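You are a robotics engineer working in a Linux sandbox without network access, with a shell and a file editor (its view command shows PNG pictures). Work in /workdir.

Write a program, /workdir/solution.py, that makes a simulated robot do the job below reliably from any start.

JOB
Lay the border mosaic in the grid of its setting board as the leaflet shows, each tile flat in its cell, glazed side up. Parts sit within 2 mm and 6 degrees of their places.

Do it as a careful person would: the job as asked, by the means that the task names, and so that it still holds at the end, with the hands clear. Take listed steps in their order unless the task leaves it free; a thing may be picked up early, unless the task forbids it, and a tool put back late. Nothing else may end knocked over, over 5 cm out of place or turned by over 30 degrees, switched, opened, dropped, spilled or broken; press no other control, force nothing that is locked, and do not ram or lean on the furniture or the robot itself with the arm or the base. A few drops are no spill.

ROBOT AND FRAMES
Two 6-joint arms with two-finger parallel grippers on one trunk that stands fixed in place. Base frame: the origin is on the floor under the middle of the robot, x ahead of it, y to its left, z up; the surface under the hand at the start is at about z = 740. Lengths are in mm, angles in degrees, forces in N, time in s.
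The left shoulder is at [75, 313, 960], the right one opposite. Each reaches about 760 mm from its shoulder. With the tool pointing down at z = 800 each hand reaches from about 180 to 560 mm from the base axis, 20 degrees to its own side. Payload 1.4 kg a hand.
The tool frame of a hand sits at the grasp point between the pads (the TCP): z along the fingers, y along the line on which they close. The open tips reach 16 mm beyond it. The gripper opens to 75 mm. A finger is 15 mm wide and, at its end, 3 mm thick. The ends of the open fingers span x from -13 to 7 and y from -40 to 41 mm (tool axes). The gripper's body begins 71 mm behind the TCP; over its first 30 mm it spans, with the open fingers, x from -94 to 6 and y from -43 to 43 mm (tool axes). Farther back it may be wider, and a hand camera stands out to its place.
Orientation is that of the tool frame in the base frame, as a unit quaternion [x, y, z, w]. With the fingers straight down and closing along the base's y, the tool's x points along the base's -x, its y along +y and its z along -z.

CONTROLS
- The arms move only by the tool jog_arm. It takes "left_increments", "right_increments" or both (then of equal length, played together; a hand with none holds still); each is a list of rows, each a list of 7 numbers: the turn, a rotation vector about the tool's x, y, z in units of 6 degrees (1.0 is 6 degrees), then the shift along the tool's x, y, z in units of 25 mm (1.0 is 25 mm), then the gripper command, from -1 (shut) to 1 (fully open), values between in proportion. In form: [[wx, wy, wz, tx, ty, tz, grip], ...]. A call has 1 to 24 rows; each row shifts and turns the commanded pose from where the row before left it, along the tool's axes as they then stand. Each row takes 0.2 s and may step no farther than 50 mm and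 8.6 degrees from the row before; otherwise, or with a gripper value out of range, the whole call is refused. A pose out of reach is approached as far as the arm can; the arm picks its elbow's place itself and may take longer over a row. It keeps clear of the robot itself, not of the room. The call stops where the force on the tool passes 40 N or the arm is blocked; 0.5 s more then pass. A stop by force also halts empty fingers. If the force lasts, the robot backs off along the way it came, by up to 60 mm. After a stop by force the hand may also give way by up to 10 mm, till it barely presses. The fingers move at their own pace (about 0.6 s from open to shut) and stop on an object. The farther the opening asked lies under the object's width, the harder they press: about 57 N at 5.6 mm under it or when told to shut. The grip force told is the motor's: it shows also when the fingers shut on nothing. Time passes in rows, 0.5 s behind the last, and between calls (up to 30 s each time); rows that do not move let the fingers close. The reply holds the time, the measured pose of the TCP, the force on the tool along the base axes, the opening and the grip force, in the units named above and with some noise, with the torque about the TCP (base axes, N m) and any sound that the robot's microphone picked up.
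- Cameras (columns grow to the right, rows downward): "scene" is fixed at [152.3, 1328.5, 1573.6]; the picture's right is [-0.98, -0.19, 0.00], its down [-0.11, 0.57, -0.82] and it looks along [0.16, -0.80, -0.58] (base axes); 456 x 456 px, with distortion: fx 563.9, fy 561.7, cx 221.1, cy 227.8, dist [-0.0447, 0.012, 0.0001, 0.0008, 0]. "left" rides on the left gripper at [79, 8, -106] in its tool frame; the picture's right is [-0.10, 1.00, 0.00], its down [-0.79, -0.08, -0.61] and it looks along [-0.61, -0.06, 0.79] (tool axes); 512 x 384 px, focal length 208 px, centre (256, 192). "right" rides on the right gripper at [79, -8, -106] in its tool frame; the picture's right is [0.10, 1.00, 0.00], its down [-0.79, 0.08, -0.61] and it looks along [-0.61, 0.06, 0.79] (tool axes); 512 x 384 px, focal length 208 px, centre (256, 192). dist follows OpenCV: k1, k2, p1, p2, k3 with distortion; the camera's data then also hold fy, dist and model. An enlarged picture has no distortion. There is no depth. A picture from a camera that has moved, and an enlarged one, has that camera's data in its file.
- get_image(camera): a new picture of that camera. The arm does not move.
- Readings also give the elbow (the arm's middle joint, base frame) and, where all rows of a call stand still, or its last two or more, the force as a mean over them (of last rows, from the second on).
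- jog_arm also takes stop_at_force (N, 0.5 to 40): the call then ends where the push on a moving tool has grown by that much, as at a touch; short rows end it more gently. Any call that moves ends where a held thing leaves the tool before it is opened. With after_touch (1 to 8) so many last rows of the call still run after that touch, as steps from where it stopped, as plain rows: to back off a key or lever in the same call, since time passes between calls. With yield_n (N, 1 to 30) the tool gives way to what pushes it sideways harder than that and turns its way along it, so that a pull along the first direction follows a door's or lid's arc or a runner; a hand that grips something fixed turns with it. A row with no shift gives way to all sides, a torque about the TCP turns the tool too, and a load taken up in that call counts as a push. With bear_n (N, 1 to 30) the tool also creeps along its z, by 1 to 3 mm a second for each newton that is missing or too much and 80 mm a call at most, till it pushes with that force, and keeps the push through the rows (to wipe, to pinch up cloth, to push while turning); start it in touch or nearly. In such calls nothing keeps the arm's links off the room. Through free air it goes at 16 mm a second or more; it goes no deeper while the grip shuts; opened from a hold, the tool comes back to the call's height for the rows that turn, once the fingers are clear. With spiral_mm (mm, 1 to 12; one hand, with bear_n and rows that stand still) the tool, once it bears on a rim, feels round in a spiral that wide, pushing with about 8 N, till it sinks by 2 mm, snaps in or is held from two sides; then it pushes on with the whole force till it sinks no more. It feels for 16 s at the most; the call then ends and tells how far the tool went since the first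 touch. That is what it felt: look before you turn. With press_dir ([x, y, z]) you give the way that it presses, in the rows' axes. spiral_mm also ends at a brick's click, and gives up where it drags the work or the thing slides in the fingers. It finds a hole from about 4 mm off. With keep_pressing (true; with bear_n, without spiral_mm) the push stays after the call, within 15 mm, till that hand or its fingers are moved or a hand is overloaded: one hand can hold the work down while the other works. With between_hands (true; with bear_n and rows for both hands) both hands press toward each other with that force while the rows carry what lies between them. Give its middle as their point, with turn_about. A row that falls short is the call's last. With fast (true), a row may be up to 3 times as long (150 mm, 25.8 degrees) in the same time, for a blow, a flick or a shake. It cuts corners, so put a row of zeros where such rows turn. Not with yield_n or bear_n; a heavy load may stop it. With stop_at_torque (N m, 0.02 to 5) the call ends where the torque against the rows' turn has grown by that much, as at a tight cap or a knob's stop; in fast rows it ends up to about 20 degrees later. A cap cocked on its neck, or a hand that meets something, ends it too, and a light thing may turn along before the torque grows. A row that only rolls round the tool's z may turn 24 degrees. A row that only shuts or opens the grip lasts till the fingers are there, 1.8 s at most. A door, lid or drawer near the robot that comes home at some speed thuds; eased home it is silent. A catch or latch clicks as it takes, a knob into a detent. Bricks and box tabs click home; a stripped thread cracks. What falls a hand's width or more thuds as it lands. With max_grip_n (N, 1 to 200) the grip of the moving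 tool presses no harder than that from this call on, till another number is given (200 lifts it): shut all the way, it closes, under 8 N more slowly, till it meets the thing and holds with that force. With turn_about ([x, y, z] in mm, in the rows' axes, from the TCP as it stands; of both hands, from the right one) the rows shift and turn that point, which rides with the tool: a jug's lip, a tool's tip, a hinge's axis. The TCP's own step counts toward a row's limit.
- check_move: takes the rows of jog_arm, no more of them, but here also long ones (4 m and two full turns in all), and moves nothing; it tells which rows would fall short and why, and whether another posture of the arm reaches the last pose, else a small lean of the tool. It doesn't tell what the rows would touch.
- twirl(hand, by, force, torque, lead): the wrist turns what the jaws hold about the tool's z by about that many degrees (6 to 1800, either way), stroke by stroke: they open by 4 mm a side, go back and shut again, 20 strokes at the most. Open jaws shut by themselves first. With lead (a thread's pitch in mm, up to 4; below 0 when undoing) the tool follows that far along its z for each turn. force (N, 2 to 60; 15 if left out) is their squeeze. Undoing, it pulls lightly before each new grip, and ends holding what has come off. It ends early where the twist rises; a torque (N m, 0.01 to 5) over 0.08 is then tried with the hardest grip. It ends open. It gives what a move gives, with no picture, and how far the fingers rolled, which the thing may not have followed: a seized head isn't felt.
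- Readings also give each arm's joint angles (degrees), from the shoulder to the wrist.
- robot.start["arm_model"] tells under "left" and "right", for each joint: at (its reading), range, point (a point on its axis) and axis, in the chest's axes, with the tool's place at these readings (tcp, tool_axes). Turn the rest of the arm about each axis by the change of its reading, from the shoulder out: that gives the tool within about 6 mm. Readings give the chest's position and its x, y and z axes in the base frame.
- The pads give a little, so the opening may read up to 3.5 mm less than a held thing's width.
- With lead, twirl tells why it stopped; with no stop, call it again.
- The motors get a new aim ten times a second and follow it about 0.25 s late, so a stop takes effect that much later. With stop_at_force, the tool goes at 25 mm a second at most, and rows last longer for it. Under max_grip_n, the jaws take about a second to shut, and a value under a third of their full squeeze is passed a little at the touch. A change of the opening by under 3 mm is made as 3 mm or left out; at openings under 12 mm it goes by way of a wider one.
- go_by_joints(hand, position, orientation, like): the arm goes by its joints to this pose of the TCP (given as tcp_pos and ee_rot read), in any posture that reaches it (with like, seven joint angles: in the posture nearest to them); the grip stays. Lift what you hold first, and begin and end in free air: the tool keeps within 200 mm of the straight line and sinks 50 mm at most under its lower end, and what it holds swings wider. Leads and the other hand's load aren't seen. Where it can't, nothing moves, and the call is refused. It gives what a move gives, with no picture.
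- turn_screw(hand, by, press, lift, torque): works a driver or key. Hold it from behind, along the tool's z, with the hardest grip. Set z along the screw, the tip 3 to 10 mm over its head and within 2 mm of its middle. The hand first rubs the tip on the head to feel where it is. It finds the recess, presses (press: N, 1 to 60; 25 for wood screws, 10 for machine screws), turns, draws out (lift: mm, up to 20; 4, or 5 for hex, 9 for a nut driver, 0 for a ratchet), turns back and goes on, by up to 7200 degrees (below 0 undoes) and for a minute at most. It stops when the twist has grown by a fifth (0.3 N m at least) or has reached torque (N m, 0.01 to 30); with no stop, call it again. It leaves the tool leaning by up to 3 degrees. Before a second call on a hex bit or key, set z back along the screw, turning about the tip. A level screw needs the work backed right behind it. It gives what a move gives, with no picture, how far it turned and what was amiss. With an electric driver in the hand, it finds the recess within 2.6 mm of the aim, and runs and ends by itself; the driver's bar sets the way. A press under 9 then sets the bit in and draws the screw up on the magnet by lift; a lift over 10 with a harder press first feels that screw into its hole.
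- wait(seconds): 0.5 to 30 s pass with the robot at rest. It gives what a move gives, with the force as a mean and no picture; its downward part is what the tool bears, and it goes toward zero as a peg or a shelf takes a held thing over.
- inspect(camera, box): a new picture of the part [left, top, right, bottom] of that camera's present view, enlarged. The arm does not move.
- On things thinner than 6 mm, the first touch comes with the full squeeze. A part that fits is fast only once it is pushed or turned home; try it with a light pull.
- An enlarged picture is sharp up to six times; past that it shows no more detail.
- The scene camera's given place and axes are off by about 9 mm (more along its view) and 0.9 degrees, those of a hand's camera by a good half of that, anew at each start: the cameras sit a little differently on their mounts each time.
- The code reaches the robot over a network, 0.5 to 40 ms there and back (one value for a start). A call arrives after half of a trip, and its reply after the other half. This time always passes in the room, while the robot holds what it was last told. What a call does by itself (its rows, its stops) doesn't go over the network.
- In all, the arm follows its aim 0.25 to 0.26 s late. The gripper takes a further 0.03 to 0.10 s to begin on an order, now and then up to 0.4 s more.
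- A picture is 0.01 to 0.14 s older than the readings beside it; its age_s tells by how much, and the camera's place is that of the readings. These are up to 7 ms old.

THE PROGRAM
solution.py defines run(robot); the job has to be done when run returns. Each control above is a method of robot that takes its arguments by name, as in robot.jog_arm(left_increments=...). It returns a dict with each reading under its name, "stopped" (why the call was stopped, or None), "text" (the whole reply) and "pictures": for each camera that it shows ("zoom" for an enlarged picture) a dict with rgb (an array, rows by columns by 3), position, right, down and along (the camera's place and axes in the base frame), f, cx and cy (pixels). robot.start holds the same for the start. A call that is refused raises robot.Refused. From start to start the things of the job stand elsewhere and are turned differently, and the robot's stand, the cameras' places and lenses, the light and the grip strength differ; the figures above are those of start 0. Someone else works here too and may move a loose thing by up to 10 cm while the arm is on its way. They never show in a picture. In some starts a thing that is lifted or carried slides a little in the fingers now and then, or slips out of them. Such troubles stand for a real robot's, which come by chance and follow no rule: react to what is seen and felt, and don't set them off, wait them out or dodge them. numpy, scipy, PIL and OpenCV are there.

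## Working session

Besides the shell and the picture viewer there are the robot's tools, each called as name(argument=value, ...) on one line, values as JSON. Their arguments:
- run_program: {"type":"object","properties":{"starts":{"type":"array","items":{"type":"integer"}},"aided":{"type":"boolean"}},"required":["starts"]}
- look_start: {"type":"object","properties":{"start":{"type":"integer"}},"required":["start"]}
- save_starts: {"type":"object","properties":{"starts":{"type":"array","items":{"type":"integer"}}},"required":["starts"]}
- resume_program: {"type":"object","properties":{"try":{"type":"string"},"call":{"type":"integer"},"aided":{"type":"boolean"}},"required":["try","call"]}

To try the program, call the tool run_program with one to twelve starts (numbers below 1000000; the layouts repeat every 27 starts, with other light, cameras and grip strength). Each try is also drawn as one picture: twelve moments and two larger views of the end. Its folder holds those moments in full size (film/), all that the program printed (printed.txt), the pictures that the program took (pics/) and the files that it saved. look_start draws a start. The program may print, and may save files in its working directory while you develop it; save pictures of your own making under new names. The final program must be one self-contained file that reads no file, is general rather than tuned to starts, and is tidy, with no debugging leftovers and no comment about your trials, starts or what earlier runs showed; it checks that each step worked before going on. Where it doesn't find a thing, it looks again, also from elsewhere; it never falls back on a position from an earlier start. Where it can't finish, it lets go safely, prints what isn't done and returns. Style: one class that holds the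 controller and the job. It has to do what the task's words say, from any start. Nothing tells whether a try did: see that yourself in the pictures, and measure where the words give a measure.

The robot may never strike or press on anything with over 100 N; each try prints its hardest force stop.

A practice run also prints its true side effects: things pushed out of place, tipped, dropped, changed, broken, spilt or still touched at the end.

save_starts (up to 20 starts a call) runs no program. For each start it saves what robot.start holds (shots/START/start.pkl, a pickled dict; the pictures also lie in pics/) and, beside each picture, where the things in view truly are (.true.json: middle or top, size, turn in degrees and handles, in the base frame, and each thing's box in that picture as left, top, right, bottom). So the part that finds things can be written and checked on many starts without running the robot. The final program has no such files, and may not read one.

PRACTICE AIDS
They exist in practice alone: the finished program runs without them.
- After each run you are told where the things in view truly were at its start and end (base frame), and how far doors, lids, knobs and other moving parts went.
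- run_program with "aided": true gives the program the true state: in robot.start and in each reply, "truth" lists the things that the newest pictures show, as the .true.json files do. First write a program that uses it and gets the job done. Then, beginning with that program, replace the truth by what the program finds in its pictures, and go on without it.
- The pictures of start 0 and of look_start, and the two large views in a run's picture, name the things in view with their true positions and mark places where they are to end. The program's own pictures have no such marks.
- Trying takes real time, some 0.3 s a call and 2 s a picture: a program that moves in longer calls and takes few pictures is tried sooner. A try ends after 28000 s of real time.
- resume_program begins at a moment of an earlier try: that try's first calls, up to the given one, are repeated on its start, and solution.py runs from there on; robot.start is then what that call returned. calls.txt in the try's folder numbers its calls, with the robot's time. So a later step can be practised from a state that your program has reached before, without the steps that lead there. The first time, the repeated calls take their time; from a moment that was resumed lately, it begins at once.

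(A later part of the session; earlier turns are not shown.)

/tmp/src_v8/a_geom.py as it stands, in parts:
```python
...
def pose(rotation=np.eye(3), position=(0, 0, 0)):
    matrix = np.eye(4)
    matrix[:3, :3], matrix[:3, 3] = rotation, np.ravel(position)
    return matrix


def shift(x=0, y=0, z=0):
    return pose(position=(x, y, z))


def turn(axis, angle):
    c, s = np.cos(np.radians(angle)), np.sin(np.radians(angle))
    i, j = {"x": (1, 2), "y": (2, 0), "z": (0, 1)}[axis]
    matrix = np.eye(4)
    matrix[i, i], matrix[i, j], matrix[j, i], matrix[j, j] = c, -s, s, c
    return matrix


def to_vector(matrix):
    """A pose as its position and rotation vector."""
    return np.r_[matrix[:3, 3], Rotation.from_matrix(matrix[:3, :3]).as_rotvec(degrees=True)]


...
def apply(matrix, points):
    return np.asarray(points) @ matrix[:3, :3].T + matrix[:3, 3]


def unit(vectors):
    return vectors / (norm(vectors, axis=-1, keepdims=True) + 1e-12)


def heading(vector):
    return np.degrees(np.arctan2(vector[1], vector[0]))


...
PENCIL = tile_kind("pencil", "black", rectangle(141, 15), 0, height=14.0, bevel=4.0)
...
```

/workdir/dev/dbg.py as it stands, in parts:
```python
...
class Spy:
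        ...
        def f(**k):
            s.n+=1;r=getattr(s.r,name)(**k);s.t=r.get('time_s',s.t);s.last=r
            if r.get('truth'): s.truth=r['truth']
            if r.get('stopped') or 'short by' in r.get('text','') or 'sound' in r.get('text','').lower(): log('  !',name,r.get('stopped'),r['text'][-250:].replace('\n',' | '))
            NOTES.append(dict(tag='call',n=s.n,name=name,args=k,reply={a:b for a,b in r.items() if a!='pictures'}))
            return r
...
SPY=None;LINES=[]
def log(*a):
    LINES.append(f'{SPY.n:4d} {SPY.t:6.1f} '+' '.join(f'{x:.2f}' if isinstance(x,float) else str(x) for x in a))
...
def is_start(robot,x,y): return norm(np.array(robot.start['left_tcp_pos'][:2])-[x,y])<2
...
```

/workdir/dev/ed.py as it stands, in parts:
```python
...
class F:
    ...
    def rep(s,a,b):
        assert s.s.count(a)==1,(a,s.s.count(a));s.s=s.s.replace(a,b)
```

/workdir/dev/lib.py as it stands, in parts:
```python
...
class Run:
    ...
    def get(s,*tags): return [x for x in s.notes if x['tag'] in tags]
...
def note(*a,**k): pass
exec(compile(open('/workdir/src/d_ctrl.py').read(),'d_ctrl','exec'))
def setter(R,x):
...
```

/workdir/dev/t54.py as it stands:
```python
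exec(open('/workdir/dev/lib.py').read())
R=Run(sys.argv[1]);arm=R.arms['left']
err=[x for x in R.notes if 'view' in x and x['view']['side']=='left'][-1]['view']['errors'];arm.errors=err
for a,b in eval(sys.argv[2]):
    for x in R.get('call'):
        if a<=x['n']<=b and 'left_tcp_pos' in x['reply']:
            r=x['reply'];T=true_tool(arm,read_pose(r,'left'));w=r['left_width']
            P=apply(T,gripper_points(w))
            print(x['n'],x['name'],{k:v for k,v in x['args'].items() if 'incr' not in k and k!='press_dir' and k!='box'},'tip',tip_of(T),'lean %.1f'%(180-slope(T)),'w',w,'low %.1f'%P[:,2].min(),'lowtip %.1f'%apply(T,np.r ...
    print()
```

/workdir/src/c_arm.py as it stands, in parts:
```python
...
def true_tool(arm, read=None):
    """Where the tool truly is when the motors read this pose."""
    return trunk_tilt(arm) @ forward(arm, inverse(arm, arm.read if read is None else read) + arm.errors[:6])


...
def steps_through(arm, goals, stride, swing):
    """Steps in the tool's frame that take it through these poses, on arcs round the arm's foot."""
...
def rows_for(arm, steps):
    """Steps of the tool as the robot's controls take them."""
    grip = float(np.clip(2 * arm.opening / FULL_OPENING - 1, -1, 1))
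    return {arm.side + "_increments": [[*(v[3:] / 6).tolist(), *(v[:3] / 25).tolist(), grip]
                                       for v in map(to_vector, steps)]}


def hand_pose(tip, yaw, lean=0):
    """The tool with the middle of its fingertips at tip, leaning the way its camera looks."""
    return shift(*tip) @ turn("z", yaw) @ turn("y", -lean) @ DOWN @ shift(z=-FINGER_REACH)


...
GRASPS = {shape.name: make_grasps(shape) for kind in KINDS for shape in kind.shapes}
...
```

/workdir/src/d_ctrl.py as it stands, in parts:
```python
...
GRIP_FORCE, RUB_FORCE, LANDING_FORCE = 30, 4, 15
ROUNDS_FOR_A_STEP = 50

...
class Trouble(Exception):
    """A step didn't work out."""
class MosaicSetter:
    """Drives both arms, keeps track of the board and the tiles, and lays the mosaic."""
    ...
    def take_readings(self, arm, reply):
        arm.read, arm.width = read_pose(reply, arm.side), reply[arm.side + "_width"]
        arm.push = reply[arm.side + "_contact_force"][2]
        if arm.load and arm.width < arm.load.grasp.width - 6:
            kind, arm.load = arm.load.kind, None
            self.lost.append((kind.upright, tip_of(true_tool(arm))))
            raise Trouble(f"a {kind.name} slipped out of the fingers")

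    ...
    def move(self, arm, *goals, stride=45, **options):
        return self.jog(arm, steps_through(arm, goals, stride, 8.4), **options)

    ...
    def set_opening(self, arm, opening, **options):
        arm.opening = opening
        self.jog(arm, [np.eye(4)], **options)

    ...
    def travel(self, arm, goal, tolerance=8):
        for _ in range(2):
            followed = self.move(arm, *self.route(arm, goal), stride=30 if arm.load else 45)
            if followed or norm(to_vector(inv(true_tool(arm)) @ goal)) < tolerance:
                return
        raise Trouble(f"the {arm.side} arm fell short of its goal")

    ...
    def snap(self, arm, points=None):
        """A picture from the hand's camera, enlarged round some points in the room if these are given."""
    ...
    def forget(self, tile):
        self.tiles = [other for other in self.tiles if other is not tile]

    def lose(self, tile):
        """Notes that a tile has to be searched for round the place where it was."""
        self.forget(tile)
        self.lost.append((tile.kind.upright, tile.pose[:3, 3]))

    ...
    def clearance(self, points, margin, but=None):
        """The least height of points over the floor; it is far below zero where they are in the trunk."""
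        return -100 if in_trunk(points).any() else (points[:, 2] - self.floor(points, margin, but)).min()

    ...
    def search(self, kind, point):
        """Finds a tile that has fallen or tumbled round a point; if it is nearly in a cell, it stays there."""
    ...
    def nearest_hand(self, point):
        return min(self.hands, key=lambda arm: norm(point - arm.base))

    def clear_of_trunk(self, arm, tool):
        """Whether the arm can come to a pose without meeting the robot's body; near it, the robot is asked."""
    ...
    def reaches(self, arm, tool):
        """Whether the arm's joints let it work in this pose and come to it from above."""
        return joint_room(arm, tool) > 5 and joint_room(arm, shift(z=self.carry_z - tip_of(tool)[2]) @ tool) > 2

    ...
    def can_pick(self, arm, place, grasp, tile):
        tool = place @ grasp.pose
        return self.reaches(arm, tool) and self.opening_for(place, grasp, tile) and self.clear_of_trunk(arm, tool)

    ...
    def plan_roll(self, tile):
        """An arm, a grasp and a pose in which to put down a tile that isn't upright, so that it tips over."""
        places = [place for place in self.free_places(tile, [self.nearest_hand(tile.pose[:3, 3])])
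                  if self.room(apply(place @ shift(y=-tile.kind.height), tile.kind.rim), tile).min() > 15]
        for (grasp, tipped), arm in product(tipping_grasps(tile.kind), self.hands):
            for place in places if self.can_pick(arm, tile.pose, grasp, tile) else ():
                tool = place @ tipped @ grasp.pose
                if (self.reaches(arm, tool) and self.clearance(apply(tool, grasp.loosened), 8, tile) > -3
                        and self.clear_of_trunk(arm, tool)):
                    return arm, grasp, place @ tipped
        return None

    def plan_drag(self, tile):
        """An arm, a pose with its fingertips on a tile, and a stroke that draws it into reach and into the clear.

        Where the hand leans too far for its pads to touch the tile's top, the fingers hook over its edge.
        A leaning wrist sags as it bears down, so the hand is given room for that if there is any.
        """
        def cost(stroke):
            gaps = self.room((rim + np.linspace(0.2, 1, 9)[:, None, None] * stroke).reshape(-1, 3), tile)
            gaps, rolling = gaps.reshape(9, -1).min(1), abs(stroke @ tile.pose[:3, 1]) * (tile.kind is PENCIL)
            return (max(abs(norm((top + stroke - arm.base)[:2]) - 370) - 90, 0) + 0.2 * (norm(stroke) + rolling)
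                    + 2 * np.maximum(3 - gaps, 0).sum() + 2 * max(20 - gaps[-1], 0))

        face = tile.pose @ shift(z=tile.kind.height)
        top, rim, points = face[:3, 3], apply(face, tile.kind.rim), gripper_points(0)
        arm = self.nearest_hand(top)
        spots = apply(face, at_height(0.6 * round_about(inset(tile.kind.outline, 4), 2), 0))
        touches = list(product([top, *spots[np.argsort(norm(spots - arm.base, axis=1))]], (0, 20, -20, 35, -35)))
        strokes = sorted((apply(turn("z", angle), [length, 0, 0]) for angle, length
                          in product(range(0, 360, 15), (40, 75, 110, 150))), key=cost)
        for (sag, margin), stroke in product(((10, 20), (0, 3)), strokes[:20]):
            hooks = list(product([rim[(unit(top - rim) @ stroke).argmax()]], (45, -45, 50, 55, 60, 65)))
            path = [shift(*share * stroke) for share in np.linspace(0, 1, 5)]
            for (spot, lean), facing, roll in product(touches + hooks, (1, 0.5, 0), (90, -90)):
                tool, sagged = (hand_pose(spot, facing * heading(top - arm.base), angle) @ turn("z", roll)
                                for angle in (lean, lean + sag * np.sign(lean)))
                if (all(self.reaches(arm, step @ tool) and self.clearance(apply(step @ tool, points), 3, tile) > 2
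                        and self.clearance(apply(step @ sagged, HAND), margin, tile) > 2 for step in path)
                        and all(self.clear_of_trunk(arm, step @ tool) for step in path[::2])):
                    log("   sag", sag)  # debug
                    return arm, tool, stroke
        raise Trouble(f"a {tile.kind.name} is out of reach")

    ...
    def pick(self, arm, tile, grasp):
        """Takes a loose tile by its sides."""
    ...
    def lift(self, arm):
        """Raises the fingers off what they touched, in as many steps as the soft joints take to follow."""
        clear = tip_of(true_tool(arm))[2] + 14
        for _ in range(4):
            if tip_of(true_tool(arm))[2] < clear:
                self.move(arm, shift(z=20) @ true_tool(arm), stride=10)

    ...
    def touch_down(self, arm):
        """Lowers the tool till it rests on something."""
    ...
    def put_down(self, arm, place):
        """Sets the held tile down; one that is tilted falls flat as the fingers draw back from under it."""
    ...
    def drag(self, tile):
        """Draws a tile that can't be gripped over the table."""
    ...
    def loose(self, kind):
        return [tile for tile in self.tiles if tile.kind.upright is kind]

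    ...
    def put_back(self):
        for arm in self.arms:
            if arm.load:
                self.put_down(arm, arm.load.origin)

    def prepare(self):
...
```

```bash
cd /workdir && python - <<'EOF'
exec(open('dev/ed.py').read())
with F('src/d_ctrl.py') as f:
    f.rep("""        Where the hand leans too far for its pads to touch the tile's top, the fingers hook over its edge.
        A leaning wrist sags as it bears down, so the hand is given room for that if there is any.
""","""        Where the hand leans too far for its pads to touch the tile's top, the fingers hook over its edge,
        and they take a pencil behind its crest, or it would roll. A leaning wrist sags as it bears down,
        so the hand is given room for that if there is any.
""")
    f.rep("""            path = [shift(*share * stroke) for share in np.linspace(0, 1, 5)]
""","""            behind = -6 * face[:3, 1] * (unit(stroke) @ face[:3, 1]) * (tile.kind is PENCIL)
            path = [shift(*share * stroke) for share in np.linspace(0, 1, 5)]
""")
    f.rep("""                tool, sagged = (hand_pose(spot, facing""","""                tool, sagged = (hand_pose(spot + behind, facing""")
    f.rep("ROUNDS_FOR_A_STEP = 50","ROUNDS_FOR_A_STEP = 80")
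open('dev/e29.py','w').write('''
def rolls(robot,drags):
    m=MosaicSetter(robot);m.prepare();arm=m.layer
    def flush(): open('log.txt','w').write('\\n'.join(LINES)+'\\n')
    if drags:
        for _ in range(6):
            far=[t for t in m.loose(PENCIL) if norm(t.pose[:2,3]-m.nearest_hand(t.pose[:3,3]).base[:2])>500]
            if not far: break
            t=max(far,key=lambda t:t.pose[0,3]);p=t.pose[:3,3].copy();log('TILE',t.kind.name,to_vector(t.pose)[[0,1,2,5]])
            try:
                m.checked={};m.drag(t)
                if t.range: m.lose(t)
                m.search(*m.lost.pop())
            except Trouble as e: log('TROUBLE',e)
            flush()
    def put(a,place,variant):
        load=a.load
        m.travel(a,shift(z=18)@place@load.grasp.pose);m.move(a,shift(z=9)@place@load.grasp.pose,stride=5);m.touch_down(a)
        m.lose(Record(kind=load.kind,pose=place,range=np.inf));back=-unit(true_tool(a)[:3,2]*[1,1,0]);a.load=None
        if variant in(0,1):
            m.snap(a,apply(true_tool(a),[[0,-30,40],[0,30,-10],[40,0,16],[-20,0,16]]));m.set_opening(a,20);m.snap(a,apply(true_tool(a),[[0,-30,40],[0,30,-10],[40,0,16],[-20,0,16]]))
            m.move(a,shift(*30*back)@true_tool(a),stride=10)
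        else:
            stride,closed={2:(10,2),3:(18,2)}[variant]
            steps=steps_through(a,[shift(*back*stride*4*.98)@true_tool(a)],stride,8.4)
            rows=rows_for(a,steps[:closed])['left_increments'];a.opening=20;rows+=rows_for(a,steps[closed:])['left_increments']
            r=robot.jog_arm(left_increments=rows);m.take_readings(a,r)
        m.lift(a)
    def roll(tile,tipped=None,variant=0):
        keep=getattr(tile.kind,'tipped',None);kind=tile.kind
        if tipped is not None: kind.tipped=tipped
        m.checked={};hands=m.hands;m.hands=[arm];plan=m.plan_roll(tile);m.hands=hands;kind.tipped=keep
        if not plan: raise Trouble('no roll plan for '+kind.name)
        a,g,place=plan;log('ROLL' if tipped is None else 'SPOIL',kind.name,'variant',variant,g.lean,g.height,g.width,to_vector(place)[:3],heading(place[:,0]))
        if variant==1: g=Record(**{**vars(g),'pose':shift(z=1)@g.pose})
        m.pick(a,tile,g)
        if tipped is None: put(a,place,variant)
        else: m.put_down(a,place)
        m.search(*m.lost.pop());log('RESULT' if tipped is None else 'spoilt',variant,m.tiles[-1].kind.name);return m.tiles[-1]
    count=2*drags
    while SPY.n<1050:
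        ts=[t for t in m.loose(PENCIL) if any(m.can_pick(arm,t.pose,g,t) for g in GRASPS[t.kind.name][:20])]
        if not ts: log('NONE');break
        t=min(ts,key=lambda t:abs(norm(t.pose[:2,3]-arm.base[:2])-380)-1000*(t.range==0))
        try:
            if t.kind is PENCIL:
                R=turn('x',-55);roll(t,shift(z=-apply(R,PENCIL.rings)[...,2].min())@R)
            else:
                count+=1;roll(t,None,count%4)
        except Trouble as e:
            log('TROUBLE',e)
            with suppress(Trouble): m.put_back()
            while m.lost:
                with suppress(Trouble): m.search(*m.lost.pop())
            if 'no roll' in str(e): m.forget(t)
        flush()
def main(robot):
    rolls(robot,not is_start(robot,233.1,497.1))
''')
EOF
awk 'length>120 && !/# debug/' src/*.py; ./build.sh dev/e29.py && python -c "import solution"; grep -n "pencil" <(python - <<'EOF'
import json,glob
print(open('/workdir/runs/028_start30/printed.txt').read()[:10])
EOF
)
```

```text
(no output)
```

run_program(starts=[0,57], aided=true)

```text
start 0: the program ran to its end; ended at 1714 s after 1051 calls; force stops 0; side effects: none; picture: runs/029_start0/film.png
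truly, at the start (base frame, mm): wide bar tile middle [304.0, -132.0, 745.0], turned 87.0 degrees; lozenge tile middle [479.0, -101.0, 745.0], turned -88.0 degrees; narrow bar tile middle [426.0, 580.0, 745.0], turned -11.0 degrees; narrow bar tile middle [502.0, 66.0, 745.0], turned -178.0 degrees; corner tile middle [402.0, -4.0, 745.0], turned 153.0 degrees; corner tile middle [542.0, -12.0, 745.0], turned 125.0 degrees; corner tile middle [308.0, 497.0, 745.0], turned -77.0 degrees; corner tile middle [427.0, 662.0, 745.0], turned -29.0 degrees; pencil tile middle [235.0, 115.0, 747.0], turned 118.0 degrees; pencil tile middle [467.0, 144.0, 747.0], turned -88.0 degrees; wide bar tile middle [335.0, 662.0, 745.0], turned -96.0 degrees; lozenge tile middle [657.0, 494.0, 745.0], turned -165.0 degrees; narrow bar tile middle [233.0, -39.0, 745.0], turned -52.0 degrees; narrow bar tile middle [390.0, -138.0, 745.0], turned 100.0 degrees; corner tile middle [507.0, 548.0, 745.0], turned 48.0 degrees; corner tile middle [559.0, 473.0, 745.0], turned 52.0 degrees
truly, at the end (base frame, mm): wide bar tile middle [304.0, -132.0, 745.0], turned 87.0 degrees; lozenge tile middle [479.0, -101.0, 745.0], turned -88.0 degrees; narrow bar tile middle [419.0, 604.0, 745.0], turned -10.0 degrees; narrow bar tile middle [502.0, 66.0, 745.0], turned -178.0 degrees; corner tile middle [402.0, -4.0, 745.0], turned 153.0 degrees; corner tile middle [542.0, -12.0, 745.0], turned 125.0 degrees; corner tile middle [313.0, 498.0, 745.0], turned -78.0 degrees; corner tile middle [427.0, 662.0, 745.0], turned -29.0 degrees; pencil tile middle [235.0, 115.0, 747.0], turned 118.0 degrees; pencil tile middle [467.0, 144.0, 747.0], turned -88.0 degrees; wide bar tile middle [335.0, 662.0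, 745.0], turned -96.0 degrees; lozenge tile middle [657.0, 494.0, 745.0], turned -165.0 degrees; narrow bar tile middle [233.0, -39.0, 745.0], turned -52.0 degrees; narrow bar tile middle [390.0, -138.0, 745.0], turned 100.0 degrees; corner tile middle [507.0, 548.0, 745.0], turned 48.0 degrees; corner tile middle [559.0, 473.0, 745.0], turned 52.0 degrees
calls 1051 sim 1714.2 real 2109 cpu 453

start 57: the program ran to its end; ended at 1806 s after 1060 calls; force stops 0; side effects: none; picture: runs/029_start57/film.png
truly, at the start (base frame, mm): wide bar tile middle [311.0, -100.0, 745.0], turned 130.0 degrees; lozenge tile middle [616.0, -116.0, 745.0], turned -111.0 degrees; narrow bar tile middle [718.0, 432.0, 745.0], turned 160.0 degrees; narrow bar tile middle [327.0, -209.0, 745.0], turned -35.0 degrees; corner tile middle [543.0, -127.0, 745.0], turned -165.0 degrees; corner tile middle [417.0, -331.0, 745.0], turned 83.0 degrees; corner tile middle [434.0, 367.0, 745.0], turned -119.0 degrees; corner tile middle [542.0, 304.0, 745.0], turned -6.0 degrees; pencil tile middle [568.0, 198.0, 747.0], turned -80.0 degrees; pencil tile middle [546.0, 21.0, 747.0], turned -77.0 degrees; wide bar tile middle [546.0, 441.0, 745.0], turned -148.0 degrees; lozenge tile middle [428.0, 454.0, 745.0], turned -96.0 degrees; narrow bar tile middle [403.0, -204.0, 745.0], turned -151.0 degrees; narrow bar tile middle [280.0, 6.0, 745.0], turned -67.0 degrees; corner tile middle [305.0, 616.0, 745.0], turned -87.0 degrees; corner tile middle [275.0, 417.0, 745.0], turned 31.0 degrees
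truly, at the end (base frame, mm): wide bar tile middle [311.0, -100.0, 745.0], turned 130.0 degrees; lozenge tile middle [616.0, -116.0, 745.0], turned -111.0 degrees; narrow bar tile middle [718.0, 432.0, 745.0], turned 160.0 degrees; narrow bar tile middle [327.0, -209.0, 745.0], turned -35.0 degrees; corner tile middle [543.0, -127.0, 745.0], turned -165.0 degrees; corner tile middle [417.0, -331.0, 745.0], turned 83.0 degrees; corner tile middle [437.0, 337.0, 745.0], turned -123.0 degrees; corner tile middle [542.0, 304.0, 745.0], turned -6.0 degrees; pencil tile middle [311.0, 511.0, 747.0], turned 28.0 degrees; pencil tile middle [546.0, 21.0, 747.0], turned -77.0 degrees; wide bar tile middle [546.0, 441.0, 745.0], turned -148.0 degrees; lozenge tile middle [428.0, 454.0, 745.0], turned -96.0 degrees; narrow bar tile middle [403.0, -204.0, 745.0], turned -151.0 degrees; narrow bar tile middle [280.0, 6.0, 745.0], turned -67.0 degrees; corner tile middle [305.0, 616.0, 745.0], turned -87.0 degrees; corner tile middle [275.0, 417.0, 745.0], turned 31.0 degrees
Looking from elsewhere, as the left arm fell short of its goal.
Looking from elsewhere, as the left arm fell short of its goal.
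calls 1060 sim 1805.8 real 2180 cpu 457
```

```bash
cd /workdir; cat > /tmp/rr.py <<'EOF'
import re,collections
for run in ('029_start0','029_start57'):
    L=open(f'runs/{run}/log.txt').read().split('\n');out=[];cur=None
    for l in L:
        if ' ROLL ' in l: cur=[l.split()[0],'v'+l.split('variant')[1].split()[0],'lean'+l.split('variant')[1].split()[1],'h%.0f'%float(l.split()[-1])]
        elif cur and 'gripped ' in l and 'TROUBLE' not in l: cur.append('w'+l.split()[3][:4])
        elif cur and 'FOUND' in l: cur.append('h%.0f'%float(l.split(']')[1].split()[0]))
        elif cur and ('RESULT' in l or 'TROUBLE' in l): cur.append('OK' if l.endswith('pencil') else l.split(None,3)[3][-28:]);out.append(cur);cur=None
        elif 'TROUBLE' in l: out.append([l.split()[0],'v-',l[20:]])
    for c in sorted(out,key=lambda c:c[1]): print(run[4:],' '.join(c))
EOF
python /tmp/rr.py; grep "TILE\|DRAG\|rub to\|touch\|FOUND" runs/029_start57/log.txt | head -32 | cut -c1-110
```

```text
start0 244 v0 lean0 h-23 w13.2 h159 OK
start0 468 v0 lean0 h-21 w13.2 h161 OK
start0 690 v0 lean0 h-78 w13.2 h101 OK
start0 887 v0 lean0 h-84 w13.2 h95 OK
start0 130 v1 lean0 h-145 ide doesn't lie as it should
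start0 300 v1 lean0 h-82 w13.0 h97 OK
start0 528 v1 lean0 h-108 w13.0 h74 OK
start0 752 v1 lean0 h-80 w13.2 h99 OK
start0 944 v1 lean0 h-86 w12.2 h93 OK
start0 142 v2 lean0 h-115 w13.2 h66 OK
start0 360 v2 lean0 h-144 w13.2 h37 OK
start0 586 v2 lean0 h44 w13.2 h44 OK
start0 813 v2 lean0 h-83 w13.2 h-82 2 pencil on its side
start0 1001 v2 lean0 h-88 w13.2 h92 OK
start0 194 v3 lean0 h7 w13.2 h6 OK
start0 411 v3 lean0 h-113 w13.2 h69 OK
start0 637 v3 lean0 h14 w13.2 h12 OK
start0 839 v3 lean0 h-82 w13.2 h97 OK
start57 85 v- the pencil isn't where it was
start57 370 v- the pencil wasn't gripped by its sides
start57 438 v- the pencil wasn't gripped by its sides
start57 260 v0 lean0 h-82 w13.0 pose is now the measured one
start57 493 v0 lean0 h2 w13.0 h2 OK
start57 705 v0 lean0 h-3 w0.00  wasn't gripped by its sides
start57 873 v0 lean0 h-2 w13.0 h178 OK
start57 299 v1 lean0 h-84 w13.0 h94 OK
start57 549 v1 lean0 h1 w13.0 h1 OK
start57 725 v1 lean0 h-5 w13.0 h176 OK
start57 928 v1 lean0 h-92 w12.4 h86 OK
start57 376 v2 lean0 h3 w13.0 h4 OK
start57 608 v2 lean0 h0 w13.0 h1 OK
start57 778 v2 lean0 h-155 w13.0 h27 OK
start57 986 v2 lean0 h-5 w13.0 h176 OK
start57 211 v3 lean0 h9 w13.0 h9 OK
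start57 444 v3 lean0 h2 w13.0 h2 OK
start57 656 v3 lean0 h-1 w13.0 h-1 OK
start57 823 v3 lean0 h-2 w13.0 h-1 OK
start57 1037 v3 lean0 h-155 w13.0 h28 OK
  82  101.2 TILE pencil [631.75 306.81 743.1   97.46]
  82  101.2 DRAG left 20.00 [-40.   0.   0.]
  85  107.8 TILE pencil [629.04  24.89 742.9   77.97]
  85  107.8 DRAG left 35.00 [-28.47 106.25   0.  ]
  96  120.7    touch [647.58  23.62 754.83] [-6.1, 3.9, 5.2]
  97  122.9    touch [652.33  20.95 753.73] [0.3, 0.4, 3.5]
  98  125.0    touch [651.74  21.75 745.82] [-2.5, 0.8, 4.0]
  99  127.1    touch [653.02  21.22 744.45] [-0.2, 0.2, 5.6]
 100  132.1    rub to [638.18 118.05 743.16] [3.8, -2.8, 6.9]
 101  133.8    rub to [622.8  130.26 743.75] [2.8, -3.6, 6.4]
 111  148.1 FOUND pencil [574.48 223.65 753.77] 77.35 24.90 1.09
 111  148.1 TILE pencil [579.65 222.39 747.42  75.67]
 111  148.1 DRAG left 20.00 [19.41 72.44  0.  ]
 117  163.6    touch [583.71 219.59 755.01] [-1.6, 0.2, 6.2]
 118  165.7    touch [584.14 220.3  755.01] [-3.2, 0.7, 6.4]
 119  169.5    rub to [612.38 289.62 754.73] [0.9, -1.7, 6.6]
 128  182.6 FOUND pencil [621.78 293.91 741.97] 77.31 2.93 1.39
 128  182.6 TILE pencil [620.67 294.02 742.8   77.31]
 128  182.6 DRAG left 20.00 [-28.28  28.28   0.  ]
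 134  197.1    touch [628.46 295.46 751.15] [0.4, -0.3, 2.2]
 135  199.2    touch [632.4  295.65 743.65] [0.6, -0.2, 3.8]
 136  201.3    touch [633.1  295.36 742.25] [-0.8, 0.1, 6.8]
 137  203.5    touch [633.23 295.39 742.25] [1.6, -2.2, 6.3]
 138  206.0    rub to [624.08 307.11 741.75] [5.6, -4.8, 5.2]
 139  207.9    rub to [601.3  328.78 741.25] [3.8, -4.5, 3.7]
 148  221.0 FOUND pencil [564.08 333.27 741.3 ] 90.17 1.88 1.35
 148  221.0 TILE pencil [562.94 333.24 742.8   90.17]
 148  221.0 DRAG left 0.00 [ 20.   -34.64   0.  ]
 154  235.0    touch [560.51 331.47 755.75] [2.8, 1.2, 6.5]
 155  237.2    touch [560.52 331.22 755.76] [-0.6, -0.4, 4.9]
 156  239.7    rub to [581.22 295.9  755.8 ] [-4.5, 0.1, 4.6]
 165  253.2 FOUND pencil [585.86 297.64 740.78] 89.70 2.29 1.38
```

```bash
cd /workdir && python dev/t54.py 029_start0 "[(252,268),(476,492)]" | cut -c1-130 | sed "s/{'bear_n': 4, 'keep_pressing': True}/bear/"; sed -n '/^ 244/,/^ 275/p' runs/029_start0/log.txt | grep -v hypo | cut -c1-120;  sed -n '/^ 813/,/^ 839/p' runs/029_start0/log.txt | grep -v hypo | cut -c1-120
```

```text
252 jog_arm {} tip [412.74 511.72 743.32] lean 0.4 w 30.0 low 743.3 lowtip 743.3 [-0.4, 0.4, -1.2]
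253 jog_arm {} tip [412.57 511.36 745.17] lean 0.2 w 30.0 low 745.1 lowtip 745.1 [2.3, 1.8, -0.7]
254 jog_arm {'max_grip_n': 30} tip [412.85 511.42 746.14] lean 0.3 w 13.2 low 746.1 lowtip 746.1 [-0.2, -1.2, 0.9]
255 jog_arm {} tip [498.87 449.81 765.72] lean 60.1 w 13.2 low 757.4 lowtip 757.4 [-4.3, 0.0, 2.0]
256 jog_arm {} tip [502.31 448.98 757.37] lean 60.4 w 13.2 low 749.0 lowtip 749.0 [-1.6, -0.1, 1.2]
257 jog_arm bear tip [502.28 451.25 747.95] lean 62.1 w 13.2 low 739.5 lowtip 739.5 [-2.3, 0.0, 4.
258 jog_arm bear tip [502.02 452.49 747.12] lean 63.1 w 13.2 low 738.6 lowtip 738.6 [0.6, -0.2, 5.
259 jog_arm bear tip [502.12 452.6  746.72] lean 63.5 w 13.2 low 738.1 lowtip 738.1 [-1.1, -0.9, 5
260 jog_arm bear tip [502.22 453.21 746.52] lean 63.9 w 13.2 low 737.9 lowtip 737.9 [-1.9, -0.7, 7
261 wait {'seconds': 0.5} tip [502.22 453.21 746.52] lean 63.9 w 13.2 low 737.9 lowtip 737.9 [-1.2, -0.9, 6.1]
263 jog_arm {} tip [503.23 453.9  748.87] lean 64.3 w 19.7 low 737.3 lowtip 737.3 [0.9, -1.5, 6.3]
264 wait {'seconds': 0.5} tip [503.23 453.9  748.77] lean 64.3 w 19.7 low 737.2 lowtip 737.2 [0.6, -1.1, 7.2]
266 jog_arm {} tip [493.28 428.64 749.4 ] lean 64.5 w 19.4 low 737.9 lowtip 737.9 [4.2, 4.4, 2.5]
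267 jog_arm {} tip [491.63 423.52 756.2 ] lean 61.2 w 20.2 low 744.7 lowtip 744.7 [2.2, 0.8, -2.6]
268 jog_arm {} tip [491.59 423.52 775.04] lean 60.9 w 20.2 low 763.6 lowtip 763.6 [4.0, -0.3, -3.6]

476 jog_arm bear tip [260.48 530.89 737.51] lean 0.2 w 29.8 low 737.5 lowtip 737.5 [1.8, 2.7, 6.0]
477 jog_arm {} tip [259.7  530.99 744.77] lean 0.1 w 29.8 low 744.7 lowtip 744.7 [0.3, 0.1, -1.9]
478 jog_arm {} tip [259.7  531.09 744.77] lean 0.1 w 29.8 low 744.7 lowtip 744.7 [0.6, -0.5, -1.8]
479 jog_arm {} tip [260.59 530.44 744.84] lean 0.2 w 29.8 low 744.8 lowtip 744.8 [0.3, -0.3, -0.2]
480 jog_arm {'max_grip_n': 30} tip [260.6  530.31 744.63] lean 0.2 w 13.2 low 744.6 lowtip 744.6 [-0.4, -1.4, -0.3]
481 jog_arm {} tip [265.55 622.75 764.8 ] lean 60.0 w 13.2 low 756.4 lowtip 756.4 [-0.3, -0.9, 3.1]
482 jog_arm {} tip [271.13 625.74 756.7 ] lean 60.3 w 13.2 low 748.3 lowtip 748.3 [-0.8, -0.4, 2.2]
483 jog_arm bear tip [273.27 628.92 745.75] lean 62.7 w 13.2 low 737.2 lowtip 737.2 [-0.4, -0.1, 5
484 jog_arm bear tip [274.69 630.76 746.03] lean 63.6 w 13.2 low 737.4 lowtip 737.4 [-0.3, -0.4, 9
485 wait {'seconds': 0.5} tip [275.18 630.85 746.17] lean 63.7 w 13.2 low 737.5 lowtip 737.5 [-0.3, -0.4, 10.3]
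486 wait {'seconds': 0.5} tip [275.61 630.75 746.18] lean 63.8 w 13.2 low 737.5 lowtip 737.5 [-0.2, 0.2, 8.9]
488 jog_arm {} tip [275.72 631.42 748.11] lean 64.2 w 19.7 low 736.5 lowtip 736.5 [0.4, 0.1, 3.5]
489 wait {'seconds': 0.5} tip [275.72 631.42 748.11] lean 64.2 w 19.7 low 736.5 lowtip 736.5 [0.3, -0.5, 3.1]
491 jog_arm {} tip [274.69 625.92 747.33] lean 63.9 w 19.7 low 735.7 lowtip 735.7 [5.4, 5.4, 0.9]
492 jog_arm {} tip [269.52 620.4  756.26] lean 60.9 w 20.2 low 744.8 lowtip 744.8 [0.1, -0.4, -4.1]

 244  331.4 ROLL pencil on its side variant 0 0 6.50 14.00 [504.02 454.11 744.93] -22.51
 247  343.6    locate [-1.48  0.41 -0.09 -0.05 -0.03  0.03] 0.62
 250  347.8    touch [412.18 511.21 738.34] [-0.2, 0.2, 6.1]
 251  349.9    touch [412.08 511.42 738.24] [-1.3, -1.0, 6.7]
 251  349.9    felt -0.53
 254  353.1    gripped 13.20 of 14.00 [ 0.34 -0.2  -0.92  0.15 -0.29  0.39]
 257  360.5    touch [502.28 451.25 747.95] [-2.3, 0.0, 4.3]
 258  362.6    touch [502.02 452.49 747.12] [0.6, -0.2, 5.4]
 259  364.7    touch [502.12 452.6  746.72] [-1.1, -0.9, 5.8]
 260  366.9    touch [502.22 453.21 746.52] [-1.9, -0.7, 7.7]
 271  377.6 SEARCH pencil [504.02 454.11 738.85] pencil [492.64 450.82 738.85 158.1 ] 0.97
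 813 1263.1 ROLL pencil on its side variant 2 0 6.50 14.00 [483.43 462.85 744.93] -82.57
 816 1275.6    locate [ 0.23  0.36  0.77  0.32  0.12 -0.  ] 0.64
 819 1279.8    touch [462.63 455.27 738.39] [-1.9, 0.4, 6.0]
 820 1281.9    touch [462.63 455.27 738.39] [-0.9, 0.0, 6.6]
 820 1281.9    felt -1.22
 823 1285.3    gripped 13.20 of 14.00 [ 1.01  0.05  0.48 -0.04 -0.01  0.01]
 826 1293.5    touch [482.55 459.24 747.26] [-1.8, -0.4, 4.4]
 827 1295.7    touch [484.47 459.34 746.65] [-3.5, -0.7, 5.6]
 828 1297.8    touch [485.51 459.21 746.72] [-3.6, 0.2, 7.4]
 835 1307.1 SEARCH pencil [483.43 462.85 738.85] pencil [481.93 461.35 738.85  97.46] 0.93
 838 1312.6 FOUND pencil on its side [483.98 460.15 735.52] -82.01 2.45 1.39
 838 1312.6    truth ('corner tile', [559.0, 473.0, 745.0], 52.0, 0, [740.0, 751.0])
 838 1312.6 RESULT 2 pencil on its side
 839 1312.6 ROLL pencil on its side variant 3 0 6.50 14.00 [483.43 462.85 744.93] -82.01
```

```bash
cd /workdir && for r in '/^ 260/,/^ 299/p' '/^ 35[0-9]/,/^ 376/p' '/^ 42[0-9]/,/^ 444/p' '/^ 70[0-9]/,/^ 725/p'; do sed -n "$r" runs/029_start57/log.txt | grep -v "hypo\|truth\|touch" | cut -c1-130; echo; done;  sed -n '/^ 12[0-9]/,/^ 142/p' runs/029_start0/log.txt | grep -v "truth\|touch" | cut -c1-130
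```

```text
 260  414.4 ROLL pencil on its side variant 0 0 6.50 14.00 [315.74 486.85 748.89] -82.36
 264  427.1    locate [ 0.05  0.13 -1.04  0.46  0.19 -0.08] 0.69
 268  433.4    felt -1.37
 271  436.4    gripped 13.00 of 14.00 [ 0.14  0.87 -0.57 -0.59  0.3  -0.21]
 275  446.7   ! jog_arm None int angles: [-35.6, 16.5, 0.0, 91.1, 70.5, 87.2, -0.6] | right_elbow: [137.0, -355.1, 1213.0] | left 
 276  447.5   ! jog_arm None int angles: [-35.6, 16.5, 0.0, 91.1, 70.5, 87.2, -0.6] | right_elbow: [137.0, -355.1, 1213.0] | left 
 285  454.8   ! jog_arm stopped in row 4 (left hand): the arm was blocked (hand on something outside); the commanded pose is now t
 286  456.8 TROUBLE the left hand was stopped: stopped in row 4 (left hand): the arm was blocked (hand on something outside); the 
 289  461.8 SEARCH pencil [315.74 486.85 742.8 ] pencil [321.74 491.35 742.8   97.46] 0.91
 292  465.3 FOUND pencil on its side [322.38 492.24 742.08] -83.72 2.24 1.45
 295  475.4 SEARCH pencil [631.75 306.81 742.8 ] pencil [603.25 171.81 742.8   69.3 ] 0.57
 298  480.3 FOUND pencil [596.02 140.38 739.63] 69.23 4.75 1.40
 299  480.3 ROLL pencil on its side variant 1 0 6.50 14.00 [325.77 496.83 748.89] -83.72

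 357  575.4 SEARCH pencil [325.77 496.83 742.8 ] pencil [319.77 495.33 742.8   93.13] 0.90
 360  578.7 FOUND pencil [322.6  495.6  741.36] 92.57 1.88 1.36
 360  578.7 spoilt 0 pencil
 361  578.7 SPOIL pencil variant 0 0 6.50 12.00 [325.77 496.83 747.72] 92.57
 364  590.1    locate [ 0.38  3.73 -0.42 -0.24  0.16  0.63] 0.54
 368  594.3    gripped 13.00 of 12.00 [ 0.15  0.11  0.18  0.08 -0.15 -0.11]
 370  596.1 TROUBLE the pencil wasn't gripped by its sides
 373  599.5 SEARCH pencil [318.28 495.74 742.8 ] pencil [319.78 492.74 742.8   93.13] 0.89

 420  681.4   ! jog_arm None .6, 16.5, 0.0, 91.0, 70.5, 87.2, -0.6] | right_elbow: [137.0, -355.1, 1213.0] | left joints allow a t
 425  688.2 SEARCH pencil [315.72 476.85 742.8 ] pencil [311.22 476.85 742.8   93.13] 0.89
 428  691.8 FOUND pencil [307.61 478.69 745.08] 92.69 2.22 1.43
 428  691.8 spoilt 0 pencil
 429  691.8 SPOIL pencil variant 0 0 6.50 12.00 [315.72 476.85 747.72] 92.69
 433  706.1    locate [ 0.33 -1.72 -1.14 -1.08  0.03 -0.27] 0.50
 436  709.8    gripped 13.00 of 12.00 [ 0.19  0.07  0.44  0.05 -0.01  0.07]
 438  711.8 TROUBLE the pencil wasn't gripped by its sides
 441  715.2 SEARCH pencil [309.82 479.55 742.8 ] pencil [311.32 476.55 742.8   93.13] 0.89

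 702 1184.0 SEARCH pencil [315.72 476.85 742.8 ] pencil [311.22 476.85 742.8   88.8 ] 0.88
 705 1187.5 FOUND pencil upside down [310.4  478.87 744.07] 87.35 6.69 1.42
 705 1187.5 spoilt 0 pencil upside down
 705 1187.5 ROLL pencil upside down variant 0 0 8.50 12.00 [315.77 496.85 745.82] -2.65
 709 1199.3    locate [-2.09 -0.62  5.07 -0.    0.17  0.37] 0.81
 715 1204.9    gripped 0.00 of 12.00 [-0.19 -0.38 -0.52  0.11 -0.19 -0.24]
 717 1207.0 TROUBLE the pencil upside down wasn't gripped by its sides
 720 1210.3 SEARCH pencil [310.86 479.2  742.8 ] pencil [294.36 476.2  742.8   84.46] 0.89
 723 1213.6 FOUND pencil on its side [293.94 477.14 736.51] 85.16 1.78 1.58
 725 1213.6 ROLL pencil on its side variant 1 0 6.50 14.00 [315.77 496.85 748.89] -4.84

 126  149.8 SEARCH pencil [452.25 480.95 738.85] pencil [455.45 476.24 738.85   4.33] 0.90
 129  154.1       hypo pencil 0 0.93 0.89 0.31 5.86 1.14 [ 0.84 -0.42 -5.86  2.26 -7.66  0.56]
 129  154.1       hypo pencil 0 0.93 0.89 0.31 5.86 1.14 [ 0.84 -0.42 -5.86  2.26 -7.66  0.56]
 129  154.1       hypo pencil on its side 0 0.91 0.76 0.46 0.28 1.35 [-0.16 -0.39  0.28 -2.99  0.48 -0.97]
 129  154.1       hypo pencil on its side 0 0.91 0.76 0.46 0.28 1.35 [-0.16 -0.39  0.28 -2.99  0.48 -0.97]
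 129  154.1       hypo pencil on its side 180 0.91 0.76 0.55 14.13 0.84 [-11.39   0.23  14.13   3.91  -0.06  -0.91]
 129  154.1       hypo pencil on its side 180 0.91 0.76 0.55 14.13 0.84 [-11.39   0.23  14.13   3.91  -0.06  -0.91]
 129  154.1       hypo pencil upside down 0 0.76 0.27 0.61 3.93 1.20 [-0.8  -1.    3.93  1.85  4.54  1.32]
 129  154.1       hypo pencil upside down 0 0.76 0.27 0.61 3.93 1.20 [-0.8  -1.    3.93  1.85  4.54  1.32]
 129  154.1 FOUND pencil on its side [455.57 475.14 739.13] -174.98 3.02 1.35
 129  154.1 spoilt 0 pencil on its side
 130  154.1 ROLL pencil on its side variant 1 0 6.50 14.00 [411.7  488.44 744.93] -144.98
 134  164.7    locate [ 6.68  7.15 -2.12 -0.04  0.05  0.02] 0.20
 134  164.7 TROUBLE the pencil on its side doesn't lie as it should
 138  168.8 SEARCH pencil [455.65 474.86 738.85] pencil [372.63 452.58 738.85   6.5 ] 0.47
 141  173.0       hypo pencil 0 0.92 0.82 0.48 4.01 1.30 [-0.37 -1.43  4.01 -9.   -0.02  1.  ]
 141  173.0       hypo pencil 0 0.92 0.82 0.48 4.01 1.30 [-0.37 -1.43  4.01 -9.   -0.02  1.  ]
 141  173.0       hypo pencil on its side 0 0.91 0.73 0.50 0.58 1.40 [ 0.99 -0.1  -0.58 -3.13  0.3  -0.71]
 141  173.0       hypo pencil on its side 0 0.91 0.73 0.50 0.58 1.40 [ 0.99 -0.1  -0.58 -3.13  0.3  -0.71]
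 141  173.0       hypo pencil on its side 180 0.91 0.73 0.47 12.75 0.83 [19.14 -0.14 12.75  5.26 -0.11 -0.67]
 141  173.0       hypo pencil on its side 180 0.91 0.73 0.47 12.75 0.83 [19.14 -0.14 12.75  5.26 -0.11 -0.67]
 141  173.0       hypo pencil upside down 0 0.76 0.20 0.54 2.44 1.08 [ 0.49  0.39 -2.44  0.21 -0.15  0.98]
 141  173.0       hypo pencil upside down 0 0.76 0.20 0.54 2.44 1.08 [ 0.49  0.39 -2.44  0.21 -0.15  0.98]
 141  173.0 FOUND pencil on its side [367.13 452.58 738.26] -174.71 3.14 1.40
 142  173.0 ROLL pencil on its side variant 2 0 6.50 14.00 [289.45 520.91 744.93] -114.71
```

```bash
cd /workdir && python - <<'EOF'
exec(open('/workdir/dev/lib.py').read())
R=Run('029_start57')
import re
for x in R.get('call'):
    t=x['reply'].get('text','')
    if 'short by' in t or x['reply'].get('stopped') or (258<=x['n']<=262 and x['name']=='check_move'):
        print(x['n'],x['name'],[l[:260] for l in t.split('\n') if 'short' in l or 'body' in l or 'stopped' in l or x['name']=='check_move'][:2])
EOF
python dev/t54.py 029_start57 "[(271,287)]" | cut -c1-130 | sed "s/{'bear_n': 4, 'keep_pressing': True}/bear/"
```

```text
183 check_move ["left hand would fall short: row 7 (row 7: the arm would meet the robot's body; short by 25.0 mm and 0.0 degrees; no clear posture reaches the last pose from here; it does with the tool turned by [-8.0, -1.0, -12.0] degrees about the base axes)"]
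203 jog_arm ["left hand out of reach, approached as far as the arm can: row 3 (row 3: the arm would meet the robot's body; short by 3.0 mm and 0.0 degrees)"]
249 jog_arm ["left hand out of reach, approached as far as the arm can: row 1 (row 1: the arm would meet the robot's body; short by 0.0 mm and 0.0 degrees)"]
260 check_move ['every row is in reach']
275 jog_arm ["left hand out of reach, approached as far as the arm can: row 8 (row 8: the arm would meet the robot's body; short by 0.0 mm and 0.0 degrees)"]
276 jog_arm ["left hand out of reach, approached as far as the arm can: row 1 (row 1: the arm would meet the robot's body; short by 0.0 mm and 0.0 degrees)"]
285 jog_arm ["left hand out of reach, approached as far as the arm can: row 4 (row 4: the arm would meet the robot's body; short by 8.0 mm and 0.0 degrees)", 'stopped in row 4 (left hand): the arm was blocked (hand on something outside); the commanded pose is now the measured one']
322 jog_arm ["left hand out of reach, approached as far as the arm can: row 1 (row 1: the arm would meet the robot's body; short by 7.0 mm and 0.0 degrees)"]
323 jog_arm ["left hand out of reach, approached as far as the arm can: row 1 (row 1: the arm would meet the robot's body; short by 7.0 mm and 0.0 degrees)"]
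324 jog_arm ["left hand out of reach, approached as far as the arm can: row 1 (row 1: the arm would meet the robot's body; short by 6.0 mm and 0.0 degrees)"]
325 jog_arm ["left hand out of reach, approached as far as the arm can: row 1 (row 1: the arm would meet the robot's body; short by 6.0 mm and 0.0 degrees)"]
326 jog_arm ["left hand out of reach, approached as far as the arm can: row 1 (row 1: the arm would meet the robot's body; short by 43.0 mm and 0.0 degrees)"]
327 jog_arm ["left hand out of reach, approached as far as the arm can: row 1 (row 1: the arm would meet the robot's body; short by 33.0 mm and 0.0 degrees)"]
328 jog_arm ["left hand out of reach, approached as far as the arm can: row 1 (row 1: the arm would meet the robot's body; short by 34.0 mm and 0.0 degrees)"]
329 jog_arm ["left hand out of reach, approached as far as the arm can: row 1 (row 1: the arm would meet the robot's body; short by 33.0 mm and 0.0 degrees)"]
330 check_move ["left hand would fall short: row 1 (row 1: the arm would meet the robot's body; short by 69.0 mm and 0.0 degrees; another posture of the arm reaches the last pose)"]
331 check_move ["left hand would fall short: row 1 (row 1: the arm would meet the robot's body; short by 69.0 mm and 0.0 degrees; another posture of the arm reaches the last pose)"]
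332 jog_arm ["left hand out of reach, approached as far as the arm can: row 1 (row 1: the arm would meet the robot's body; short by 35.0 mm and 0.0 degrees)"]
420 jog_arm ["left hand out of reach, approached as far as the arm can: row 3 (row 3: the arm would meet the robot's body; short by 10.0 mm and 0.0 degrees)"]
485 jog_arm ["left hand out of reach, approached as far as the arm can: row 3 (row 3: the arm would meet the robot's body; short by 9.0 mm and 0.0 degrees)"]
541 jog_arm ["left hand out of reach, approached as far as the arm can: row 2 (row 2: the arm would meet the robot's body; short by 5.0 mm and 0.0 degrees)"]
600 jog_arm ["left hand out of reach, approached as far as the arm can: row 2 (row 2: the arm would meet the robot's body; short by 4.0 mm and 0.0 degrees)"]
647 jog_arm ["left hand out of reach, approached as far as the arm can: row 2 (row 2: the arm would meet the robot's body; short by 6.0 mm and 0.0 degrees)"]
697 jog_arm ["left hand out of reach, approached as far as the arm can: row 2 (row 2: the arm would meet the robot's body; short by 7.0 mm and 0.0 degrees)"]
865 jog_arm ["left hand out of reach, approached as far as the arm can: row 2 (row 2: the arm would meet the robot's body; short by 7.0 mm and 0.0 degrees)"]
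926 check_move ["left hand would fall short: row 5 (row 5: the arm would meet the robot's body; short by 52.0 mm and 0.0 degrees; no clear posture reaches the last pose from here; it does with the tool turned by [-1.0, -15.0, -1.0] degrees about the base axes)"]
927 check_move ["left hand would fall short: row 5 (row 5: the arm would meet the robot's body; short by 52.0 mm and 0.0 degrees; no clear posture reaches the last pose from here; it does with the tool turned by [-1.0, -15.0, -1.0] degrees about the base axes)"]
952 jog_arm ["left hand out of reach, approached as far as the arm can: row 4 (row 4: the arm would meet the robot's body; short by 7.0 mm and 0.0 degrees)"]
953 jog_arm ["left hand out of reach, approached as far as the arm can: row 1 (row 1: the arm would meet the robot's body; short by 5.0 mm and 0.0 degrees)"]
978 jog_arm ["left hand out of reach, approached as far as the arm can: row 3 (row 3: the arm would meet the robot's body; short by 9.0 mm and 0.0 degrees)"]
1037 check_move ["left hand would fall short: row 5 (row 5: the arm would meet the robot's body; short by 56.0 mm and 0.0 degrees; no clear posture reaches the last pose from here; it does with the tool turned by [-1.0, -15.0, -1.0] degrees about the base axes)"]
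271 jog_arm {'max_grip_n': 30} tip [316.23 470.2  747.96] lean 0.7 w 13.0 low 747.8 lowtip 747.8 [2.1, 2.0, -0.4]
272 jog_arm {} tip [310.79 481.71 852.61] lean 53.1 w 13.0 low 844.2 lowtip 844.2 [-0.9, -0.3, 0.5]
273 jog_arm {} tip [308.71 483.01 769.8 ] lean 59.8 w 13.0 low 761.6 lowtip 761.6 [-1.1, -0.2, 2.6]
274 jog_arm {} tip [310.5  484.94 760.82] lean 60.4 w 13.0 low 752.5 lowtip 752.5 [-0.9, 0.3, 1.6]
275 jog_arm bear tip [313.14 485.88 750.14] lean 62.0 w 13.0 low 741.7 lowtip 741.7 [0.0, 0.3, 4.4
276 jog_arm bear tip [314.15 485.78 749.88] lean 62.2 w 13.0 low 741.5 lowtip 741.5 [0.0, -0.2, 0.
277 wait {'seconds': 0.5} tip [314.21 485.84 749.18] lean 62.5 w 13.0 low 740.7 lowtip 740.7 [-1.0, -0.2, 7.3]
278 wait {'seconds': 0.5} tip [314.63 486.15 749.32] lean 62.7 w 13.0 low 740.9 lowtip 740.9 [0.1, -0.9, 2.3]
279 wait {'seconds': 0.5} tip [315.03 485.1  749.48] lean 62.8 w 13.0 low 741.0 lowtip 741.0 [-1.6, 0.8, 2.5]
280 wait {'seconds': 0.5} tip [315.03 485.3  749.48] lean 62.8 w 13.0 low 741.0 lowtip 741.0 [-0.5, 1.0, 4.9]
282 jog_arm {} tip [315.92 486.67 751.16] lean 63.7 w 19.5 low 739.7 lowtip 739.7 [-1.3, 1.7, 12.2]
283 wait {'seconds': 0.5} tip [315.92 486.67 751.16] lean 63.7 w 19.5 low 739.7 lowtip 739.7 [-1.6, 1.0, 11.6]
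285 jog_arm {} tip [302.95 487.22 754.34] lean 64.7 w 20.1 low 742.5 lowtip 742.5 [-0.1, 1.2, 0.9]
286 wait {'seconds': 1.5} tip [302.95 487.42 754.02] lean 64.6 w 20.1 low 742.2 lowtip 742.2 [-0.6, -0.6, 1.1]
287 jog_arm {} tip [327.01 494.47 879.76] lean 0.2 w 74.4 low 879.7 lowtip 879.7 [-1.9, -2.0, -0.3]
```

```bash
cd /workdir && python - <<'EOF'
exec(open('dev/ed.py').read())
with F('src/d_ctrl.py') as f:
    f.rep("""            behind = -6 * face[:3, 1] * (unit(stroke) @ face[:3, 1]) * (tile.kind is PENCIL)
""","""            across = unit(stroke) @ face[:3, 1] * (tile.kind is PENCIL)
            behind = -5 * across * abs(across) * face[:3, 1]
""")
    f.rep("""                tool = place @ tipped @ grasp.pose
                if (self.reaches(arm, tool) and self.clearance(apply(tool, grasp.loosened), 8, tile) > -3
                        and self.clear_of_trunk(arm, tool)):
                    return arm, grasp, place @ tipped
""","""                tool = place @ tipped @ grasp.pose
                if all(self.reaches(arm, step) and self.clearance(apply(step, grasp.loosened), 8, tile) > -3
                       and self.clear_of_trunk(arm, step) for step in (tool, shift(*-50 * tool[:2, 2]) @ tool)):
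                    return arm, grasp, place @ tipped
""")
EOF
export OMP_NUM_THREADS=1; (timeout 550 python dev/t52.py 0,1,2,3,4,5,6 1 > /tmp/a.txt 2>&1 & timeout 550 python dev/t52.py 7,8,9,10,11,12,13 1 > /tmp/b.txt 2>&1; wait); cat /tmp/a.txt /tmp/b.txt
```

```text
012_start0 1 R R R dfR R [! yellow corner upside down [479. 215.]] R R R R R R
016_start1 1 R R R R R R R fR R R R R
016_start2 1 R R R dfdR R fR R R R fR R R
016_start3 1 R R R R R dR R R fR R R R
015_start4 1 R R R R R R R R [! narrow bar on its side [499. 261.]] R dddR R
016_start5 1 R R R R R R R fR R R R R
017_start6 1 R R R R R dddR R R R R R R
017_start7 1 R R R fR R dR R R R R R R
017_start8 1 R dR R R R R R R R R R R
011_start9 1 R fR R fdR R fR R R R R R R
022_start10 1 R fR R R R R R R R R R R
017_start11 1 R R R fR R fR R R R R R R
023_start12 1 R dR R R R dfR R R R R fR R
017_start13 1 R R R R R R R R R R R R
```

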